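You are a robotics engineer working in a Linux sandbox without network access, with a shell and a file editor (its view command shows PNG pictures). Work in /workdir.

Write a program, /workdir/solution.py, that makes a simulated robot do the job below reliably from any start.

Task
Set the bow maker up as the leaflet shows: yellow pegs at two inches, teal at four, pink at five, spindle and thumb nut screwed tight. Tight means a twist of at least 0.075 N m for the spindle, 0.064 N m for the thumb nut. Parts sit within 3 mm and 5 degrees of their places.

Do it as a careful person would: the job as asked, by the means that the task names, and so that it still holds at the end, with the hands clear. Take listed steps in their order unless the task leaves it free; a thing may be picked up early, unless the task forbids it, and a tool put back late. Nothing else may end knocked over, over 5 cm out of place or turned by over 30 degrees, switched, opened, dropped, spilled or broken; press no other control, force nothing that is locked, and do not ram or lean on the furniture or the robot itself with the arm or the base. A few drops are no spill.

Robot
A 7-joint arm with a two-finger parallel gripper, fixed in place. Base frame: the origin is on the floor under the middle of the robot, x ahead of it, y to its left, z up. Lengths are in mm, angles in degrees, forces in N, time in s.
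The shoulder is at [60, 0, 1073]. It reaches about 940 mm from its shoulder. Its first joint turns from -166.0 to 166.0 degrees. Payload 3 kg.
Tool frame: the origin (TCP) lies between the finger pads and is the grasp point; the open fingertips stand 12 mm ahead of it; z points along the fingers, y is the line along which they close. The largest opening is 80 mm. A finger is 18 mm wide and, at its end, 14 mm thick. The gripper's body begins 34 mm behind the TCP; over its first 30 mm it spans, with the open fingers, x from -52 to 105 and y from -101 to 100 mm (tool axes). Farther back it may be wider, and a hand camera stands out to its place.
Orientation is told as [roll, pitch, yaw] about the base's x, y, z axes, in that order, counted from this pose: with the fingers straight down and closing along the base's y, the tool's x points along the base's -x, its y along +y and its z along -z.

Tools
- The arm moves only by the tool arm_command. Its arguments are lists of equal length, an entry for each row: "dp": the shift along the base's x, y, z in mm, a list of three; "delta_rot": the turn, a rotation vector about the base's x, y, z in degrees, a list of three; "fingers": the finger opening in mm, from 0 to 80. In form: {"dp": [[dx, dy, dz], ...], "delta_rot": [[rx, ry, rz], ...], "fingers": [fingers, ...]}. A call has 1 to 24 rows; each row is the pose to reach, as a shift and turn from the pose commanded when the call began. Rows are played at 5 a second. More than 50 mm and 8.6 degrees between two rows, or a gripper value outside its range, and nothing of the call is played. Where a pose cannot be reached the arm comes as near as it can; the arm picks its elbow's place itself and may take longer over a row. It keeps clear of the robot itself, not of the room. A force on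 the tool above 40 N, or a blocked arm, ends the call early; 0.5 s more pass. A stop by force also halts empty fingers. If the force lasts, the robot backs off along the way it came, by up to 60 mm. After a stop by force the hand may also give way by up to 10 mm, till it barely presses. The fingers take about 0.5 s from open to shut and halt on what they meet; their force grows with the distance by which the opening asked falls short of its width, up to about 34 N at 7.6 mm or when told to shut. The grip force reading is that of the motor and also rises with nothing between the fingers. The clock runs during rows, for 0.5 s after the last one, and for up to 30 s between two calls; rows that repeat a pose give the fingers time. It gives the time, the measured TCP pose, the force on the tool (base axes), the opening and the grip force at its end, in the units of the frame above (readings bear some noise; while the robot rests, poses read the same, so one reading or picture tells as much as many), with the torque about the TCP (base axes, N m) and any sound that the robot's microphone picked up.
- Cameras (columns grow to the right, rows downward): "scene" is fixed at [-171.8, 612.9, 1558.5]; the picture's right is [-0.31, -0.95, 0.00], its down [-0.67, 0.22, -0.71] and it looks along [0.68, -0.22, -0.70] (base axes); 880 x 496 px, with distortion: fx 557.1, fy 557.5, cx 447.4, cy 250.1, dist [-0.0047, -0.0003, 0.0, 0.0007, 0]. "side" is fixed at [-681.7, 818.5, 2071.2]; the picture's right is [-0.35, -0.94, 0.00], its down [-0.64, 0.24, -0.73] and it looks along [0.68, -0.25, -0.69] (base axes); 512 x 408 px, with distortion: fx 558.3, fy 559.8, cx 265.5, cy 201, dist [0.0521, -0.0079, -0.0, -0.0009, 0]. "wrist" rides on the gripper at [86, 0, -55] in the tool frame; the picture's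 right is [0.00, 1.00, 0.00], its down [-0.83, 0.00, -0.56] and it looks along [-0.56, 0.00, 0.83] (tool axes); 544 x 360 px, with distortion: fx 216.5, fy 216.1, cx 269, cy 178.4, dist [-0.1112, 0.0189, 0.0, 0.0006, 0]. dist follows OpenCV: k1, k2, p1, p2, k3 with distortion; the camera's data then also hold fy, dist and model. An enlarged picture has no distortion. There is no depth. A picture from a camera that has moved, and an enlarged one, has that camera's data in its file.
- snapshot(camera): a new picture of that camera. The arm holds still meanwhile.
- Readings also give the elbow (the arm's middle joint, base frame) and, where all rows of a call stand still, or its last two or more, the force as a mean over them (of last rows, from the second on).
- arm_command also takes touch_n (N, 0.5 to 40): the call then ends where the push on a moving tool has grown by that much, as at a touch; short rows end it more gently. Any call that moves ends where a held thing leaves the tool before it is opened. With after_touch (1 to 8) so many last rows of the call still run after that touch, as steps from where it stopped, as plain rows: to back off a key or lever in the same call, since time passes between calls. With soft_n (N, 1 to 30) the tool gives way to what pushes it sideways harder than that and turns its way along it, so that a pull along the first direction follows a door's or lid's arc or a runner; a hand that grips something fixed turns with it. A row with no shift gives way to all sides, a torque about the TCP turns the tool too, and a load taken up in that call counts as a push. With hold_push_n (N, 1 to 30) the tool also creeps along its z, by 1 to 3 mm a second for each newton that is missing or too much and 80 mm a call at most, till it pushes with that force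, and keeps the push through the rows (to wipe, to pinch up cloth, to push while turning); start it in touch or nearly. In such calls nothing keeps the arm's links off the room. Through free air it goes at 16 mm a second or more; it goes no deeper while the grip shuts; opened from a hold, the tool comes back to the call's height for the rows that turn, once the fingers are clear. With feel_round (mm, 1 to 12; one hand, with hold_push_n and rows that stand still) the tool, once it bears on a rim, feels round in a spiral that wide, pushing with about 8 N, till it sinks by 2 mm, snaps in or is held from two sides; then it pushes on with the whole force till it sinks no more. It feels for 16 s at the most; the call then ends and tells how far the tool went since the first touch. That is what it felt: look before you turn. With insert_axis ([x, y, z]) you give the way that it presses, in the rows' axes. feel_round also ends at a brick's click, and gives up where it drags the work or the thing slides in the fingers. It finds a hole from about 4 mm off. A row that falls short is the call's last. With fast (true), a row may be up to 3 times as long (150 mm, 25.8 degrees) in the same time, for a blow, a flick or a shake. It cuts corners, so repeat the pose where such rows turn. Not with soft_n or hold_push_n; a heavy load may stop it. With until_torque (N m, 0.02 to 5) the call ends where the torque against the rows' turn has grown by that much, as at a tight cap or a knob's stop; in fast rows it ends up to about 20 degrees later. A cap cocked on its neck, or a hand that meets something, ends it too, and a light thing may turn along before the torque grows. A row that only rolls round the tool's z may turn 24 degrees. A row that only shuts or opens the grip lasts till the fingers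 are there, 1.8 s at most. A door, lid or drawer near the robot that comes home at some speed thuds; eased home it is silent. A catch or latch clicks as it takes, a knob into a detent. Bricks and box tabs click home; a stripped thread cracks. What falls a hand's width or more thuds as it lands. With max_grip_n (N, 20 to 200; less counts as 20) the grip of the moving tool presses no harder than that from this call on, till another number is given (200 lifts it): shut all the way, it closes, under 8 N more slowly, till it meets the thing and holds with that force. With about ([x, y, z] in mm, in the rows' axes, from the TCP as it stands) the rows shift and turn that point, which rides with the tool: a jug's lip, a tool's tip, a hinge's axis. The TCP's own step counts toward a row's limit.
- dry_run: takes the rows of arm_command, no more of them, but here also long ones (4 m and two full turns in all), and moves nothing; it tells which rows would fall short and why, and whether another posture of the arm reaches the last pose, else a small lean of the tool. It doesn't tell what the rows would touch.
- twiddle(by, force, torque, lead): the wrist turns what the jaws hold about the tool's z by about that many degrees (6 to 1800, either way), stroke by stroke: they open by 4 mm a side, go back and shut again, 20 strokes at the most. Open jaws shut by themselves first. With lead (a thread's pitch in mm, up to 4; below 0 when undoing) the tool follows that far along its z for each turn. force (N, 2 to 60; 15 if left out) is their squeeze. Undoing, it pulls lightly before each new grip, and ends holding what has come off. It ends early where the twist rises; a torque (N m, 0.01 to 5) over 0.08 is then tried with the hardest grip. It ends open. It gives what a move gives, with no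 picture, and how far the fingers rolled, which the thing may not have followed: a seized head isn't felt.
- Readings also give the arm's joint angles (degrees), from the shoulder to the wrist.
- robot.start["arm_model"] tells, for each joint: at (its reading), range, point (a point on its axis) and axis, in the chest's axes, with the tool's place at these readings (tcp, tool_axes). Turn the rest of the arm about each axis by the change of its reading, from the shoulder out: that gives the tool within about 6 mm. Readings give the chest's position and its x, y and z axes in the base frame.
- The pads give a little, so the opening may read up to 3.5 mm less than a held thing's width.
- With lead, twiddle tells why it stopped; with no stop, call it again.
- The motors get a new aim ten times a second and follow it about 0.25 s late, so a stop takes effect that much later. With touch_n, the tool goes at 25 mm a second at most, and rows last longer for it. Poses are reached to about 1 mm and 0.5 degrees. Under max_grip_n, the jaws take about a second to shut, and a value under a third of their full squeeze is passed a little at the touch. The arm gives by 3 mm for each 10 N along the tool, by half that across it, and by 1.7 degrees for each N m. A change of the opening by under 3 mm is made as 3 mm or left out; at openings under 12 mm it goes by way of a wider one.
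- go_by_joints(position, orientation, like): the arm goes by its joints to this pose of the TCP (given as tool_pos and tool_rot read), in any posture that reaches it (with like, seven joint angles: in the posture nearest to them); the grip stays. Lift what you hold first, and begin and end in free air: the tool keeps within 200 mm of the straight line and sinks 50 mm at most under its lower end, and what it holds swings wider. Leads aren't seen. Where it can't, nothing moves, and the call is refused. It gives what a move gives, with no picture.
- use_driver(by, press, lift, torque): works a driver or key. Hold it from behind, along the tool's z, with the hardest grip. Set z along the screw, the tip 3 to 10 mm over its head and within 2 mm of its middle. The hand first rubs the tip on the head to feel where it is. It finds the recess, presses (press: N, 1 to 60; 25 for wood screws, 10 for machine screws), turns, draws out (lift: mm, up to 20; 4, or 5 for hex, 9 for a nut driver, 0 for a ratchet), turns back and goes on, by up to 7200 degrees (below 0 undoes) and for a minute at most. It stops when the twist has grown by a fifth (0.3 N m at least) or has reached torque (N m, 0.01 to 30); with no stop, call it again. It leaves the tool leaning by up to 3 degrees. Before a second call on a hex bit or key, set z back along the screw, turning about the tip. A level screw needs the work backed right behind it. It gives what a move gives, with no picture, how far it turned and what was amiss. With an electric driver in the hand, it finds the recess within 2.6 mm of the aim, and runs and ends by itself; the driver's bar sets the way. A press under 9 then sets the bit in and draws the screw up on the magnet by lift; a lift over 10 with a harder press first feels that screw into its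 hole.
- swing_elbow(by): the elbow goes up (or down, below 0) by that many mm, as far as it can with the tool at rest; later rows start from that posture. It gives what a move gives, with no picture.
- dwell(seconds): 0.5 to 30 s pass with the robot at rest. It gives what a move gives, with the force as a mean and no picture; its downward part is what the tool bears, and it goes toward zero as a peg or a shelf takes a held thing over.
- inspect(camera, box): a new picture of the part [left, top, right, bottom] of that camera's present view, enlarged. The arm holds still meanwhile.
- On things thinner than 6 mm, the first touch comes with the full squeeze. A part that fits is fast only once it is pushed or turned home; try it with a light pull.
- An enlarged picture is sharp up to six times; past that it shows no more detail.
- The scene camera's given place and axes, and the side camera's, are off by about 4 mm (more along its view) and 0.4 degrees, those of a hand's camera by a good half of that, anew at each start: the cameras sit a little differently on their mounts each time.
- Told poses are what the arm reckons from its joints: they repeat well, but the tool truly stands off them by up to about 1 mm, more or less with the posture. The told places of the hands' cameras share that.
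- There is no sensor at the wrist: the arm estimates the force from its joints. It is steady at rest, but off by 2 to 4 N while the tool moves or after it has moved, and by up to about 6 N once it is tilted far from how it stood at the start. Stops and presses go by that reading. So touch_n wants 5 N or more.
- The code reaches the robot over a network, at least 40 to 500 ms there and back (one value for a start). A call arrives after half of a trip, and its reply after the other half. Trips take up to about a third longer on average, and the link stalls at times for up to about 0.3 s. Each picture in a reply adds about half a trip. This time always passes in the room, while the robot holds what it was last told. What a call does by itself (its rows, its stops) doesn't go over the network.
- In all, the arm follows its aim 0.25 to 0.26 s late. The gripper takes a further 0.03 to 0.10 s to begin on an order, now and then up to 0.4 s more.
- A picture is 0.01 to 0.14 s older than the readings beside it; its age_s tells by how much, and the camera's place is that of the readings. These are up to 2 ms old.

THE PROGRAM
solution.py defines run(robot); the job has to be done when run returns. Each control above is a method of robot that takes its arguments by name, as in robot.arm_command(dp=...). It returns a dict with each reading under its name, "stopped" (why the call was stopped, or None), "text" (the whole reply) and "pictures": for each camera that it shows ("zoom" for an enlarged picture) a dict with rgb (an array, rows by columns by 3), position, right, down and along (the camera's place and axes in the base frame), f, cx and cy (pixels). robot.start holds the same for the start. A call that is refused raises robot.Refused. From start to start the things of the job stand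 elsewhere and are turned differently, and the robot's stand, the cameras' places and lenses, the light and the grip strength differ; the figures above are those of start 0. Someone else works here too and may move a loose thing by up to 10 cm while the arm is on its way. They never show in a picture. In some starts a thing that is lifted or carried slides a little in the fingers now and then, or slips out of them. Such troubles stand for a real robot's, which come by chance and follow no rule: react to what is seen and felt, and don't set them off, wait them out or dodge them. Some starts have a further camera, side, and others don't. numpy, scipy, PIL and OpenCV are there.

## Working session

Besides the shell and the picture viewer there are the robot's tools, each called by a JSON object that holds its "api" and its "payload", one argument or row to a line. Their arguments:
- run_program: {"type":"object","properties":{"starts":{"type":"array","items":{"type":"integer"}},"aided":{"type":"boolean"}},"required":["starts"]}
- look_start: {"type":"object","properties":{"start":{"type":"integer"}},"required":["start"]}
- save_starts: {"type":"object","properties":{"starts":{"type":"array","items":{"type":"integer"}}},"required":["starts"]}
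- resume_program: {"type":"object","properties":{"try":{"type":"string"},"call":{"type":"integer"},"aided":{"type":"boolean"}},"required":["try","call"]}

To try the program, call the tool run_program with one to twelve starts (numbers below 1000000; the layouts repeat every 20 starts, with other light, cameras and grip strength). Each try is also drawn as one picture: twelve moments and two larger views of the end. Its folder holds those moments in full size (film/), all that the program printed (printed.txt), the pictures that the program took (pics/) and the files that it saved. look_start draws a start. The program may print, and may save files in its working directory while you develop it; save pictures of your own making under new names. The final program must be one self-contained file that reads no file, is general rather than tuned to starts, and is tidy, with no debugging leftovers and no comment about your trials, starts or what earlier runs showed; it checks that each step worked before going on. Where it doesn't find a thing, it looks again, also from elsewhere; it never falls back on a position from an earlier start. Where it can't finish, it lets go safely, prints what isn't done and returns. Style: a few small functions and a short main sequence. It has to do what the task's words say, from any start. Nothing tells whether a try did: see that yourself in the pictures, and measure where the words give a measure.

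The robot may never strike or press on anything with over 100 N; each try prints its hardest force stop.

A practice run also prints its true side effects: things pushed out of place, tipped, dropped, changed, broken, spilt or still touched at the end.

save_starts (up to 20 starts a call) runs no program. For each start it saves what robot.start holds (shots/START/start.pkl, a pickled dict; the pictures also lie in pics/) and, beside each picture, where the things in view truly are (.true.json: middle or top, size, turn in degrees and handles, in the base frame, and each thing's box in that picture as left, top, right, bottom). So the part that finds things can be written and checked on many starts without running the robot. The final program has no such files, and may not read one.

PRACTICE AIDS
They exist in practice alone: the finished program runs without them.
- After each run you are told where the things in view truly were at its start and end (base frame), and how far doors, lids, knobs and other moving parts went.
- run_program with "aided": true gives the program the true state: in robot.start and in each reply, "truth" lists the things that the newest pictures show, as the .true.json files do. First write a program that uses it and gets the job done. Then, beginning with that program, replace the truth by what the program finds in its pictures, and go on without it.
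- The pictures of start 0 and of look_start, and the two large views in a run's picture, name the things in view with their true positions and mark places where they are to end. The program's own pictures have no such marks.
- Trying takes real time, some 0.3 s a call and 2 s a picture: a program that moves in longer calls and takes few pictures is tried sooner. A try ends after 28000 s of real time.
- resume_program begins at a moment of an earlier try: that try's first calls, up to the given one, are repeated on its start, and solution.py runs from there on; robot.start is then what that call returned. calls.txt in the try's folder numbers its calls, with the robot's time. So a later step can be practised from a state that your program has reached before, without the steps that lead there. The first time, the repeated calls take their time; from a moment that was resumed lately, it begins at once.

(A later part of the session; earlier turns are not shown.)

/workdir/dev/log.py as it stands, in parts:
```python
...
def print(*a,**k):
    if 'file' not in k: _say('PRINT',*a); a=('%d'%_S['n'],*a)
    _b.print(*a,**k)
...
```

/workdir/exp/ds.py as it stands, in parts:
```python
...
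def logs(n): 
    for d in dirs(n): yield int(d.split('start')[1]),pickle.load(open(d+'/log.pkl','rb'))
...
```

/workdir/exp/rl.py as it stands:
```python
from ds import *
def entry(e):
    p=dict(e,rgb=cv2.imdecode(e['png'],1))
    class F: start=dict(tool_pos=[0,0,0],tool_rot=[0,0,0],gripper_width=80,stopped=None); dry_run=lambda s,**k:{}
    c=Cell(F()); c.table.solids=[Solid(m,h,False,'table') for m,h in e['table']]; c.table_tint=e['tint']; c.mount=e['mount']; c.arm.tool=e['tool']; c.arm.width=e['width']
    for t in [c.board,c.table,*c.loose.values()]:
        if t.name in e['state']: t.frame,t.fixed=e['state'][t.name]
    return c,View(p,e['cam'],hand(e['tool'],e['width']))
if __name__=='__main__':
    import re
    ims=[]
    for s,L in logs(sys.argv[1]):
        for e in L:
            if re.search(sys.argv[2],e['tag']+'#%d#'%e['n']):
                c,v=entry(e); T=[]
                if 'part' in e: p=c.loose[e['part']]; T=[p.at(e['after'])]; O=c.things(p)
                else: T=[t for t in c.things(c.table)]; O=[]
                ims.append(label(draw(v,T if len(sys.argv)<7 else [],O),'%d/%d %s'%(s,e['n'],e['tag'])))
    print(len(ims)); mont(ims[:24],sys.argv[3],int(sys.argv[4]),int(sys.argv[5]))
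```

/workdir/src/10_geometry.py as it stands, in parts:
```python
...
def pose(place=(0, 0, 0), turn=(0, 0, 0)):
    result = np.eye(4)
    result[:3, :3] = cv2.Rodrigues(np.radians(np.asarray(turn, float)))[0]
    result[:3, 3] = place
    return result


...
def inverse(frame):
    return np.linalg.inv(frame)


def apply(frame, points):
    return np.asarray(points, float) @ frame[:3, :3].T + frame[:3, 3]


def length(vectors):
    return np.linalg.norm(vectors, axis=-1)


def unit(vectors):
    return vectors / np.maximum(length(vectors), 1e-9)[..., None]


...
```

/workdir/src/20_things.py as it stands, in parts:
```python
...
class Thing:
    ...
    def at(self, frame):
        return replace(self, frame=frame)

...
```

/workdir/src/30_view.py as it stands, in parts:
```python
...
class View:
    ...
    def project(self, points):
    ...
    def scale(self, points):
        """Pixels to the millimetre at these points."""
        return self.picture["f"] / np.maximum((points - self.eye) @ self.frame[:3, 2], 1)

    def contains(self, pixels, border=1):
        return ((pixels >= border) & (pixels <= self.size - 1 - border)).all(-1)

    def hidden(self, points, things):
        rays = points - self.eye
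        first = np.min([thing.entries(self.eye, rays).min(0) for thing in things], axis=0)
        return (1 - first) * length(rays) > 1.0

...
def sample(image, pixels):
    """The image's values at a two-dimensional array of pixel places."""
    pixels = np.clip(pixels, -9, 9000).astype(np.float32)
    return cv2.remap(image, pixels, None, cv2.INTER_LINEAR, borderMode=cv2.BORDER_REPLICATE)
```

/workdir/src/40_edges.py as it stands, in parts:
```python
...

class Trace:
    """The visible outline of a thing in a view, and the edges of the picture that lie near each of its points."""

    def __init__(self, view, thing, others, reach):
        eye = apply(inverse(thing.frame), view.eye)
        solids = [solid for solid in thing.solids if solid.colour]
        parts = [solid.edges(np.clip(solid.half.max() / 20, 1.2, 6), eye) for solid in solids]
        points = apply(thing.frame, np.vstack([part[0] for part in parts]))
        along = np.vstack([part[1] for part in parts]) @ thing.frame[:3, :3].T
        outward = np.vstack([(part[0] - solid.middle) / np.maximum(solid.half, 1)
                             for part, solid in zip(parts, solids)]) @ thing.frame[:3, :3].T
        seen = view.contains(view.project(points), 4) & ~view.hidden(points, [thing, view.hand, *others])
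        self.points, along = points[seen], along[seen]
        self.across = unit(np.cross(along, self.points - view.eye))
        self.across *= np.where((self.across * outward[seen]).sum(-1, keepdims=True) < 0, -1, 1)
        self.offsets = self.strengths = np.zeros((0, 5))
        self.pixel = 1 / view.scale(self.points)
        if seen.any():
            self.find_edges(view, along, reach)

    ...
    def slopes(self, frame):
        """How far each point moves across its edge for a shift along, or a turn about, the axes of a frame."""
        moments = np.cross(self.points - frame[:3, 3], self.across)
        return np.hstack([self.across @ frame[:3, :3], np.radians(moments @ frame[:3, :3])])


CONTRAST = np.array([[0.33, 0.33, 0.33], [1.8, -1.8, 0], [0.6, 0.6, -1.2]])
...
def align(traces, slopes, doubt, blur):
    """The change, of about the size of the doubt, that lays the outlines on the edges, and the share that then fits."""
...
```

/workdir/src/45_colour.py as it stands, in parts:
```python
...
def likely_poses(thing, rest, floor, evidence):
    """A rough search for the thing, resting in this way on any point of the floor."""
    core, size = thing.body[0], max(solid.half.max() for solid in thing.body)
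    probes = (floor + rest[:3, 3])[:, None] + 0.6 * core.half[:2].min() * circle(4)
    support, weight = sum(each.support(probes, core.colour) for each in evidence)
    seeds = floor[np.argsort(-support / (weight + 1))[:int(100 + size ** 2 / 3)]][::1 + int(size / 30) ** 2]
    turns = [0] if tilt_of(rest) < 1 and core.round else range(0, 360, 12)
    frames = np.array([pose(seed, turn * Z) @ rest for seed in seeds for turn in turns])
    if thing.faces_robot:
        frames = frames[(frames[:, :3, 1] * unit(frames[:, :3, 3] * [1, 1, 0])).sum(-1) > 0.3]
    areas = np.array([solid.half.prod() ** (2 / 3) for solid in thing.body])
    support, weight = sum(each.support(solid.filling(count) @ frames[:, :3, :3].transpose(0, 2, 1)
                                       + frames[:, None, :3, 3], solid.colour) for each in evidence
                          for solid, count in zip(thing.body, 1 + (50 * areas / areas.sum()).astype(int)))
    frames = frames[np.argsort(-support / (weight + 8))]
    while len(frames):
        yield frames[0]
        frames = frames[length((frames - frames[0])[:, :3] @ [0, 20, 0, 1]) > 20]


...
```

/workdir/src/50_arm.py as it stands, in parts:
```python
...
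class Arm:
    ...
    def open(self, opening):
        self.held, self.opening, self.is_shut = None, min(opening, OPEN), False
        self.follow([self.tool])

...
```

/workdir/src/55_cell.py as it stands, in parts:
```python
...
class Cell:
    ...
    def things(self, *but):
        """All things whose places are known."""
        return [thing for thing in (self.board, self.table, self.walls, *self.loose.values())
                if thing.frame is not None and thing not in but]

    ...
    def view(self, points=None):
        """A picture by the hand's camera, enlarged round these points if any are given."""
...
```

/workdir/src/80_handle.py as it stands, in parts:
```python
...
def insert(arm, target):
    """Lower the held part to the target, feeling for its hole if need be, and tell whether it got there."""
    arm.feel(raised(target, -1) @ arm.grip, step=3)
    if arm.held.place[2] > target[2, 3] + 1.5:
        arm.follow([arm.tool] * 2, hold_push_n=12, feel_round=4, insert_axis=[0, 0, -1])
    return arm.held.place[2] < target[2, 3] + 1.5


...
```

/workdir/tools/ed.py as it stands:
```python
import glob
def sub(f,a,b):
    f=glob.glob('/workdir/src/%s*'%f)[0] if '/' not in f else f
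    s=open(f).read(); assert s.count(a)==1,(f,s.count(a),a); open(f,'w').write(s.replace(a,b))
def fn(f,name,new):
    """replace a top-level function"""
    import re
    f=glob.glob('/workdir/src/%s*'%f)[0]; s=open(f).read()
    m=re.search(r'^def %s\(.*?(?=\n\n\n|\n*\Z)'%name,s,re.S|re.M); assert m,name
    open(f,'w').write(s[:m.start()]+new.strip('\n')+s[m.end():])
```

View /workdir/v/a.png

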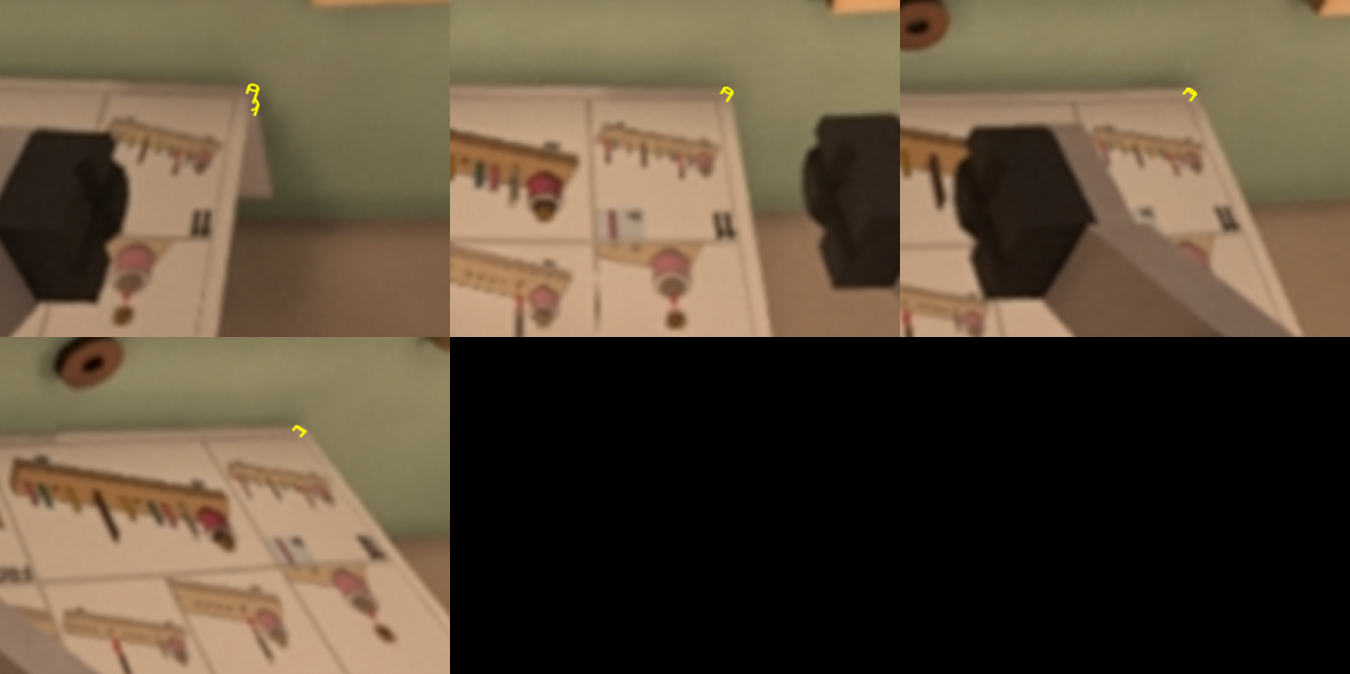

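```bash
cd /workdir; for s in 0 3 11; do awk '/PLAN cork/{f=1} /PLAN ribbon/{f=0} f' runs/016_start$s/dev.txt | grep -E "insert|MEASURE (hand|place)|start_thread" | sed -E 's/ +/ /g; s/, /,/g; s/^ [0-9]+ [0-9.]+ //; s/STOP.*/STOP/; s/ \[[-0-9.,]*\] err/ err/; s/ w .* j7 [-0-9.]+//' | cut -c1-130; done | head -36; grep -h "MEASURE hand" runs/016*/dev.txt | python3 -c "
import sys,re,numpy as np
n=0
for l in sys.stdin:
    n+=1; a=re.findall(r'\[[^]]*\]',l); d=eval(a[0]); t=eval(a[1])
    if max(map(abs,d+t))>1.2: print(l[:150].strip())
print(n)"
```

```text
MEASURE hand cork washer d [-0.3,0.1,-0.0] [-0.0,0.2,-0.0] q [0.82,0.82,0.83] vs truth [-0.1,0.8,0.5]
put/insert/feel arm_ 15 [397.3,522.0,816.7] err [0.1,0.1,-0.4] F [1.3,-1.1,-0.3] 
MEASURE place cork washer d [0.4,0.0,-0.0] [0.1,-0.0,-0.0] q [0.81,0.82] vs truth [-0.6,0.3,0.3]
MEASURE hand reel d [0.4,-0.0,-0.1] [-0.0,-0.3,-0.0] q [0.7,0.71,0.71] vs truth [-0.9,-0.8,0.0]
put/insert/feel arm_ 22 [397.3,521.6,821.3] err [-0.6,-0.1,-0.1] F [0.5,-0.9,-2.3] 
put/insert/feel arm_ 2 [397.3,521.9,817.1] err [-0.6,0.2,1.6] F [-0.3,-1.2,-0.2] STOP
MEASURE place reel d [0.4,-0.5,0.3] [0.6,-0.4,-0.0] q [0.88,0.86] vs truth [-0.7,-0.2,0.6]
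MEASURE hand wooden disc d [-0.0,0.0,0.4] [0.0,0.2,0.0] q [0.85,0.86,0.86] vs truth [0.0,0.6,-0.3]
put/insert/feel arm_ 3 [397.3,522.1,861.8] err [0.3,-0.3,-0.3] F [0.5,-2.3,0.2] 
MEASURE place wooden disc d [0.5,-0.3,-0.0] [0.2,-0.1,-0.0] q [0.88,0.88] vs truth [-0.5,0.9,0.3]
MEASURE hand thumb nut d [-0.8,0.1,-0.6] [0.0,0.2,-0.0] q [0.93,0.94,0.94] vs truth [-1.7,-0.6,-0.3]
put/start_thread/feel arm_ 7 [397.3,522.7,855.9] err [0.2,0.3,2.8] F [-0.1,-0.9,-1.1] STOP
put/start_thread arm_ 15 [396.7,522.3,850.8] err [-0.2,0.9,-5.1] F [-1.7,1.2,5.7] 
put/start_thread arm_ 15 [396.8,522.2,850.3] err [1.2,-0.9,-0.5] F [-0.3,-1.6,4.7] 
put/start_thread arm_ 6 [396.7,522.1,850.3] err [-0.1,-0.1,-5.0] F [3.0,0.7,-3.1] 
MEASURE place thumb nut d [-0.3,0.0,-3.6] [-0.3,-0.9,0.0] q [0.68,0.88] vs truth [-0.8,-0.1,0.8]
MEASURE place thumb nut d [1.8,1.5,0.3] [0.2,-0.1,0.0] q [0.92,0.89] vs truth [1.0,1.3,-0.9]
MEASURE hand cork washer d [-0.2,0.3,0.2] [-0.1,0.2,-0.0] q [0.82,0.83,0.81] vs truth [-0.3,0.8,-0.1]
put/insert/feel arm_ 16 [396.9,592.2,817.1] err [-0.2,0.3,0.2] F [1.8,-0.3,0.1] 
MEASURE place cork washer d [-0.1,-0.2,-0.0] [0.1,-0.1,-0.0] q [0.79,0.8] vs truth [-0.1,0.5,0.1]
MEASURE hand reel d [0.3,0.3,-0.1] [-0.1,-0.4,-0.0] q [0.71,0.74,0.72] vs truth [-0.7,0.3,0.2]
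put/insert/feel arm_ 15 [397.7,593.1,844.5] err [0.3,-0.5,-0.1] F [1.8,1.0,0.3] 
MEASURE place reel d [-0.4,0.4,0.2] [-0.2,-0.4,0.0] q [0.89,0.89] vs truth [-0.4,0.1,0.3]
MEASURE hand wooden disc d [-0.7,0.3,-0.1] [0.0,0.2,0.0] q [0.79,0.81,0.8] vs truth [-0.1,0.8,-0.4]
put/insert/feel arm_ 3 [396.8,592.1,861.3] err [0.4,0.0,-0.3] F [1.1,1.4,0.8] 
MEASURE place wooden disc d [0.9,0.5,0.1] [0.1,-0.1,0.0] q [0.91,0.89] vs truth [-0.2,0.1,0.2]
MEASURE hand thumb nut d [-0.6,0.3,0.2] [-0.0,0.3,0.0] q [0.87,0.89,0.93] vs truth [-0.7,-0.7,-0.0]
put/start_thread/feel arm_ 8 [397.6,594.2,856.6] err [0.2,0.3,3.7] F [-0.2,1.6,0.6] STOP
put/start_thread arm_ 15 [397.3,592.4,851.3] err [-0.4,-0.4,-5.3] F [-2.0,-1.2,3.1] 
put/start_thread arm_ 15 [397.0,592.6,851.0] err [1.0,-0.2,-0.3] F [0.5,-2.3,4.1] 
put/start_thread arm_ 6 [396.9,592.5,851.0] err [-0.1,-0.1,-5.0] F [3.4,1.1,-2.2] 
MEASURE place thumb nut d [-0.4,-1.0,-3.7] [0.3,-1.1,0.0] q [0.66,0.89] vs truth [-0.4,-0.8,0.4]
MEASURE place thumb nut d [1.1,0.6,-0.0] [-0.2,0.3,-0.0] q [0.85,0.84] vs truth [0.7,-0.2,-0.3]
MEASURE hand cork washer d [-0.2,-0.1,0.3] [0.1,0.2,0.0] q [0.78,0.79,0.79] vs truth [0.8,-0.0,-0.8]
put/insert/feel arm_ 16 [397.7,451.9,815.4] err [0.2,-0.3,-0.1] F [0.1,-0.9,-0.3] 
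MEASURE place cork washer d [-0.4,0.1,-0.1] [0.1,-0.1,-0.0] q [0.79,0.81] vs truth [0.7,0.7,-0.6]
258  745.6 MEASURE hand far dowel d [-2.6, -0.4, -1.9] [0.3, -3.2, 0.0] q [0.73, 0.81, 0.89] vs truth [-0.3, -0.1, -0.2]
311  874.8 MEASURE hand far dowel d [-0.9, 0.3, -1.9] [-0.2, -1.3, -0.0] q [0.71, 0.78, 0.8] vs truth [-1.9, 0.2, -0.7]
355  965.6 MEASURE hand far dowel d [-0.3, -0.2, -1.6] [0.3, -0.7, 0.0] q [0.83, 0.91, 0.9] vs truth [-0.4, -0.1, -0.4]
362  991.1 MEASURE hand far dowel d [-2.0, -0.0, -1.5] [0.0, -2.8, -0.0] q [0.78, 0.84, 0.91] vs truth [-0.2, 0.2, 0.0]
369 1017.7 MEASURE hand far dowel d [-1.3, 0.1, -1.9] [-0.1, -2.2, -0.0] q [0.77, 0.91, 0.93] vs truth [-0.5, 0.2, -0.4]
399 1064.5 MEASURE hand far dowel d [-0.5, -0.0, -0.7] [0.1, -2.1, -0.0] q [0.85, 0.92, 0.92] vs truth [-1.4, -0.1, -0.4]
420 1141.1 MEASURE hand far dowel d [-2.0, 0.2, -1.9] [-0.2, -1.9, -0.0] q [0.68, 0.76, 0.7] vs truth [-2.9, 1.0, -2.9]
467 1259.1 MEASURE hand far dowel d [-0.9, 0.4, -1.9] [-0.4, -1.3, -0.0] q [0.79, 0.91, 0.89] vs truth [0.3, 1.0, -0.4]
474 1285.6 MEASURE hand far dowel d [-1.6, -0.0, -0.8] [0.0, -1.9, 0.0] q [0.7, 0.78, 0.77] vs truth [-1.9, -0.1, -0.7]
519 1385.8 MEASURE hand far dowel d [-1.4, -0.2, -2.3] [0.3, -3.1, 0.0] q [0.76, 0.83, 0.92] vs truth [0.2, 0.2, -0.6]
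526 1412.2 MEASURE hand far dowel d [-1.3, 0.3, -0.9] [-0.3, -0.1, -0.1] q [0.66, 0.72, 0.68] vs truth [-2.6, 0.8, -0.7]
533 1436.8 MEASURE hand far dowel d [-2.4, -0.1, -2.0] [0.1, -4.7, 0.0] q [0.7, 0.83, 0.92] vs truth [-0.0, 0.1, -0.4]
41   84.5 MEASURE hand spindle d [-2.3, -0.0, -0.9] [-0.2, 0.0, 0.1] q [0.57, 0.82, 0.82] vs truth [-0.8, -0.4, 0.1]
218  663.4 MEASURE hand ribbon guide d [1.3, -0.0, -0.5] [0.1, 2.6, -0.0] q [0.74, 0.87, 0.88] vs truth [0.7, 0.6, -0.6]
225  688.2 MEASURE hand ribbon guide d [0.8, -0.1, -0.6] [0.1, 1.4, -0.0] q [0.79, 0.87, 0.88] vs truth [0.2, 0.6, -0.8]
275  788.9 MEASURE hand ribbon guide d [0.7, -0.3, -0.3] [0.3, 2.0, -0.1] q [0.76, 0.87, 0.85] vs truth [0.4, 0.6, 0.3]
282  813.7 MEASURE hand ribbon guide d [3.5, 0.2, -0.5] [-0.1, 6.1, 0.2] q [0.65, 0.72, 0.84] vs truth [1.0, 0.7, -0.4]
292  844.9 MEASURE hand ribbon guide d [2.1, 0.0, -1.0] [-0.1, 4.8, 0.1] q [0.73, 0.91, 0.92] vs truth [1.1, 1.0, 0.3]
339  930.8 MEASURE hand ribbon guide d [-0.4, 0.2, -0.5] [-0.2, -1.8, 0.1] q [0.79, 0.87, 0.87] vs truth [0.9, 0.4, -0.5]
396 1045.9 MEASURE hand ribbon guide d [1.3, 0.5, -0.4] [-0.0, 2.9, 0.3] q [0.72, 0.87, 0.84] vs truth [0.2, -0.1, -0.7]
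429 1127.4 MEASURE hand far dowel d [-2.0, 0.2, -2.9] [-0.1, -2.6, 0.1] q [0.75, 0.87, 0.88] vs truth [-0.7, -1.5, 1.7]
437 1153.2 MEASURE hand far dowel d [0.5, 0.0, 1.9] [0.0, 0.6, -0.0] q [0.79, 0.89, 0.88] vs truth [0.2, -0.6, -0.9]
488 1261.5 MEASURE hand far dowel d [-1.3, 0.2, -1.2] [-0.1, -2.8, 0.1] q [0.74, 0.91, 0.88] vs truth [1.2, 0.0, -0.9]
518 1304.5 MEASURE hand far dowel d [-1.9, -0.4, -2.3] [0.2, 2.2, -0.3] q [0.81, 0.9, 0.88] vs truth [-1.2, -2.2, 0.1]
525 1328.6 MEASURE hand far dowel d [-2.2, 0.1, -0.8] [-0.2, 0.1, 0.2] q [0.79, 0.91, 0.93] vs truth [-0.3, -0.9, -0.7]
532 1352.6 MEASURE hand far dowel d [-3.9, 0.1, -0.1] [-0.1, 0.5, 0.1] q [0.76, 0.83, 0.93] vs truth [1.1, 0.5, -0.3]
539 1377.9 MEASURE hand far dowel d [-3.5, 0.1, -0.3] [-0.2, -3.4, 0.2] q [0.73, 0.76, 0.92] vs truth [1.0, -0.3, -1.3]
577 1461.9 MEASURE hand far dowel d [-5.2, 0.2, -3.1] [-0.2, -0.7, 0.2] q [0.73, 0.71, 0.88] vs truth [0.8, 0.4, -0.8]
584 1482.2 MEASURE hand far dowel d [-0.7, -0.5, -0.1] [0.4, -2.3, -0.4] q [0.77, 0.87, 0.83] vs truth [0.8, -0.3, -0.7]
591 1507.4 MEASURE hand far dowel d [-2.3, -0.1, -1.1] [0.2, -4.2, -0.1] q [0.72, 0.87, 0.87] vs truth [-0.4, -1.9, -0.1]
428 1019.7 MEASURE hand far dowel d [-1.1, 0.2, -2.0] [-0.1, -0.7, -0.0] q [0.87, 0.93, 0.92] vs truth [0.3, 0.1, -0.3]
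480 1151.5 MEASURE hand far dowel d [-1.8, 0.2, -2.1] [-0.2, -2.4, -0.0] q [0.79, 0.93, 0.92] vs truth [-0.3, 0.6, 0.5]
487 1175.4 MEASURE hand far dowel d [-1.1, -0.0, -1.8] [-0.0, -1.1, -0.0] q [0.81, 0.93, 0.93] vs truth [-0.1, 0.1, 0.2]
589 1401.7 MEASURE hand far dowel d [-1.1, 0.0, -1.9] [-0.0, -0.9, -0.0] q [0.84, 0.93, 0.94] vs truth [-0.3, 0.3, -0.4]
596 1425.5 MEASURE hand far dowel d [-1.1, -0.3, -1.9] [0.4, -1.3, 0.0] q [0.85, 0.93, 0.92] vs truth [0.1, 0.7, -0.4]
641 1517.6 MEASURE hand far dowel d [-1.1, -0.1, -1.8] [0.1, -1.0, 0.0] q [0.86, 0.93, 0.93] vs truth [-0.6, 0.1, -0.1]
648 1541.8 MEASURE hand far dowel d [-0.8, 0.0, -1.8] [-0.1, -0.5, -0.0] q [0.85, 0.93, 0.92] vs truth [0.2, 0.5, -0.0]
656 1567.8 MEASURE hand far dowel d [-0.7, 0.0, -2.0] [-0.0, -0.3, -0.0] q [0.83, 0.9, 0.9] vs truth [0.5, 0.4, -0.1]
119
```

```bash
cd /workdir; python3 - <<'P'
import sys; sys.path.insert(0,'tools')
from ed import *
fn('40','fit','''
def fit(thing, views, others, doubt, pivot=None):
    """The thing's pose by the views, and how well it fits. The doubt is that of its shift and turn at the pivot."""
    doubt = np.array(doubt, float)
    pivot = pose(thing.place) if pivot is None else pivot
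    for blur, share in ((max(doubt[:3].max() / 3, 0.5), 1.0), (0.4, 0.4)):
        traces = [Trace(view, thing, others, 7 * blur) for view in views]
        change, quality = align(traces, [trace.slopes(pivot) for trace in traces], share * doubt, blur)
        thing = thing.at(pivot @ pose(change[:3], change[3:]) @ inverse(pivot) @ thing.frame)
    return thing.frame, quality


def sweep(thing, view, spread, pivot, count=12000):
    """Out of many poses round the thing's own, those whose outlines run most along edges of the picture."""
    changes = np.random.default_rng(0).normal(size=(count, 6)) * np.linspace(0.2, 1.5, count)[:, None] * spread
    moves = np.tile(np.eye(4), (count, 1, 1))
    moves[:, :3, 3], moves[:, :3, :3] = changes[:, :3], Rotation.from_rotvec(changes[:, 3:], degrees=True).as_matrix()
    moves = pivot @ moves @ inverse(pivot)
    points, along, _ = outline_in(view, thing, [])
    some = np.linspace(0, len(points) - 1, 90).astype(int)
    pixels, ahead = (view.project(each[some] @ moves[:, :3, :3].transpose(0, 2, 1) + moves[:, None, :3, 3])
                     for each in (points, points + along))
    normals = unit(ahead - pixels) @ [1j, -1]
    edges = sample(edge_field(view, view.scale(thing.place)), pixels) @ [1, 1j] * view.contains(pixels)
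    frames = moves[np.argsort(-(edges / normals ** 2).real.mean(-1))] @ thing.frame
    return distinct(frames, 4)


def edge_field(view, scale):
    """At each pixel, the direction across the edges within a millimetre or so, with its angle doubled."""
    smooth = cv2.GaussianBlur(view.rgb, (0, 0), max(1, 0.3 * scale))
    down, right = np.gradient(smooth @ CONTRAST.T, axis=(0, 1)) / (smooth.mean(-1, keepdims=True) + 25) * scale
    field = ((right + 1j * down) ** 2).sum(-1)
    field /= abs(field) + 0.1 ** 2
    return cv2.GaussianBlur(np.dstack([field.real, field.imag]).astype(np.float32), (0, 0), 0.7 * scale)
''')
s=open('src/40_edges.py').read()
a=s.index('class Trace:'); b=s.index('        self.offsets = self.strengths')
s=s[:a]+'''def outline_in(view, thing, others):
    """The points of the thing's edges that the view shows, with the directions along them and outward."""
    eye = apply(inverse(thing.frame), view.eye)
    solids = [solid for solid in thing.solids if solid.colour]
    points, along = zip(*(solid.edges(np.clip(solid.half.max() / 20, 1.2, 6), eye) for solid in solids))
    outward = [(each - solid.middle) / np.maximum(solid.half, 1) for each, solid in zip(points, solids)]
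    points, along, outward = (np.vstack(each) @ thing.frame[:3, :3].T for each in (points, along, outward))
    points += thing.place
    seen = view.contains(view.project(points), 4) & ~view.hidden(points, [thing, *others])
    return points[seen], along[seen], outward[seen]


class Trace:
    """The visible outline of a thing in a view, and the edges of the picture that lie near each of its points."""

    def __init__(self, view, thing, others, reach):
        self.points, along, outward = outline_in(view, thing, [view.hand, *others])
        self.across = unit(np.cross(along, self.points - view.eye))
        self.across *= np.where((self.across * outward).sum(-1, keepdims=True) < 0, -1, 1)
'''+s[b:]
open('src/40_edges.py','w').write(s)
open('src/10_geometry.py','a').write('''

def distinct(frames, gap):
    """These poses in their order, without those that are within the gap of an earlier one."""
    while len(frames):
        yield frames[0]
        frames = frames[np.linalg.norm((frames - frames[0]) * [0, 0, 25, 1], axis=(1, 2)) > gap]
''')
sub('45','''    frames = frames[np.argsort(-support / (weight + 8))]
    while len(frames):
        yield frames[0]
        frames = frames[length((frames - frames[0])[:, :3] @ [0, 20, 0, 1]) > 20]''','''    return distinct(frames[np.argsort(-support / (weight + 8))], 20)''')
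P
cat > exp/u2.py <<'P'
from rl import *
rng=np.random.default_rng(1)
def err(p,f,e):
    mid=apply(f,[0,0,29.5*(p.name=='spindle')]); return min((mid-x['centre'] for x in e['truth'] if x['name'].split()[-1]==p.name.split()[-1]),key=length,default=np.full(3,np.nan))
SP={'hand':([5,0,12,0,12,0],[2,.3,3,.5,3,1]),'rest':([7,7,2,5,5,8],[2,2,2,3,3,3])}
seen={}
for s,L in logs(sys.argv[1]):
    for e in L:
        if e.get('kind') not in SP: continue
        k=(s,e['kind'],e['part']); seen[k]=seen.get(k,0)+1
        c,v=entry(e); p=c.loose[e['part']]; O=c.things(p); bad=length(err(p,e['after'],e))>2.6
        if seen[k]>1 and not bad: continue
        A=e['tool'] if e['kind']=='hand' else pose(p.place); sp,med=SP[e['kind']]; out=[]; t0=time.time()
        for i in range(1 if bad else 3):
            ch=rng.normal(size=6)*sp*(not bad); q=p.at(A@pose(ch[:3],ch[3:])@inverse(A)@(p.frame if bad else e['after']))
            R=[fit(p.at(g),[v],O,med,A) for g in itertools.islice(sweep(q,v,sp,A),5)]; j=int(np.argmax([r[1] for r in R]))
            out.append('%.1f q%.2f #%d'%(length(err(p,R[j][0],e)),R[j][1],j))
        print(s,e['n'],e['tag'],'was %.1f'%length(err(p,e['after'],e)),out,'%.1fs'%((time.time()-t0)/len(out)))
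P
python3 exp/u2.py 16:0,4 > v/o1.txt & python3 exp/u2.py 16:3,10; wait; cat v/o1.txt
```

```text
Traceback (most recent call last):
  File "/workdir/exp/u2.py", line 16, in <module>
    R=[fit(p.at(g),[v],O,med,A) for g in itertools.islice(sweep(q,v,sp,A),5)]; j=int(np.argmax([r[1] for r in R]))
       ~~~^^^^^^^^^^^^^^^^^^^^^
  File "/workdir/src/40_edges.py", line 77, in fit
    traces = [Trace(view, thing, others, 7 * blur) for view in views]
              ~~~~~^^^^^^^^^^^^^^^^^^^^^^^^^^^^^^^
  File "/workdir/src/40_edges.py", line 24, in __init__
    if seen.any():
       ^^^^
NameError: name 'seen' is not defined. Did you mean: 'sweep'?
Traceback (most recent call last):
  File "/workdir/exp/u2.py", line 16, in <module>
    R=[fit(p.at(g),[v],O,med,A) for g in itertools.islice(sweep(q,v,sp,A),5)]; j=int(np.argmax([r[1] for r in R]))
       ~~~^^^^^^^^^^^^^^^^^^^^^
  File "/workdir/src/40_edges.py", line 77, in fit
    traces = [Trace(view, thing, others, 7 * blur) for view in views]
              ~~~~~^^^^^^^^^^^^^^^^^^^^^^^^^^^^^^^
  File "/workdir/src/40_edges.py", line 24, in __init__
    if seen.any():
       ^^^^
NameError: name 'seen' is not defined. Did you mean: 'sweep'?
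```

```bash
cd /workdir && wc -l src/*.py dev/*.py && cat build.sh && cat tools/ed.py
```

```text
   95 src/10_geometry.py
  117 src/20_things.py
  103 src/25_kit.py
   62 src/30_view.py
  105 src/40_edges.py
  126 src/45_colour.py
   92 src/50_arm.py
   88 src/55_cell.py
  167 src/60_survey.py
  138 src/70_plan.py
  104 src/80_handle.py
   93 src/90_main.py
   46 dev/collect.py
   74 dev/log.py
   11 dev/state.py
   10 dev/x1.py
 1431 total
#!/bin/bash
cd /workdir
python3 - "$@" <<'P'
import sys,glob
parts=[open(f).read().strip('\n') for f in sorted(glob.glob('src/*.py'))+sys.argv[1:]]
open('solution.py','w').write('\n\n\n'.join(parts)+'\n')
P
python3 -c "import solution"
import glob
def sub(f,a,b):
    f=glob.glob('/workdir/src/%s*'%f)[0] if '/' not in f else f
    s=open(f).read(); assert s.count(a)==1,(f,s.count(a),a); open(f,'w').write(s.replace(a,b))
def fn(f,name,new):
    """replace a top-level function"""
    import re
    f=glob.glob('/workdir/src/%s*'%f)[0]; s=open(f).read()
    m=re.search(r'^def %s\(.*?(?=\n\n\n|\n*\Z)'%name,s,re.S|re.M); assert m,name
    open(f,'w').write(s[:m.start()]+new.strip('\n')+s[m.end():])
```

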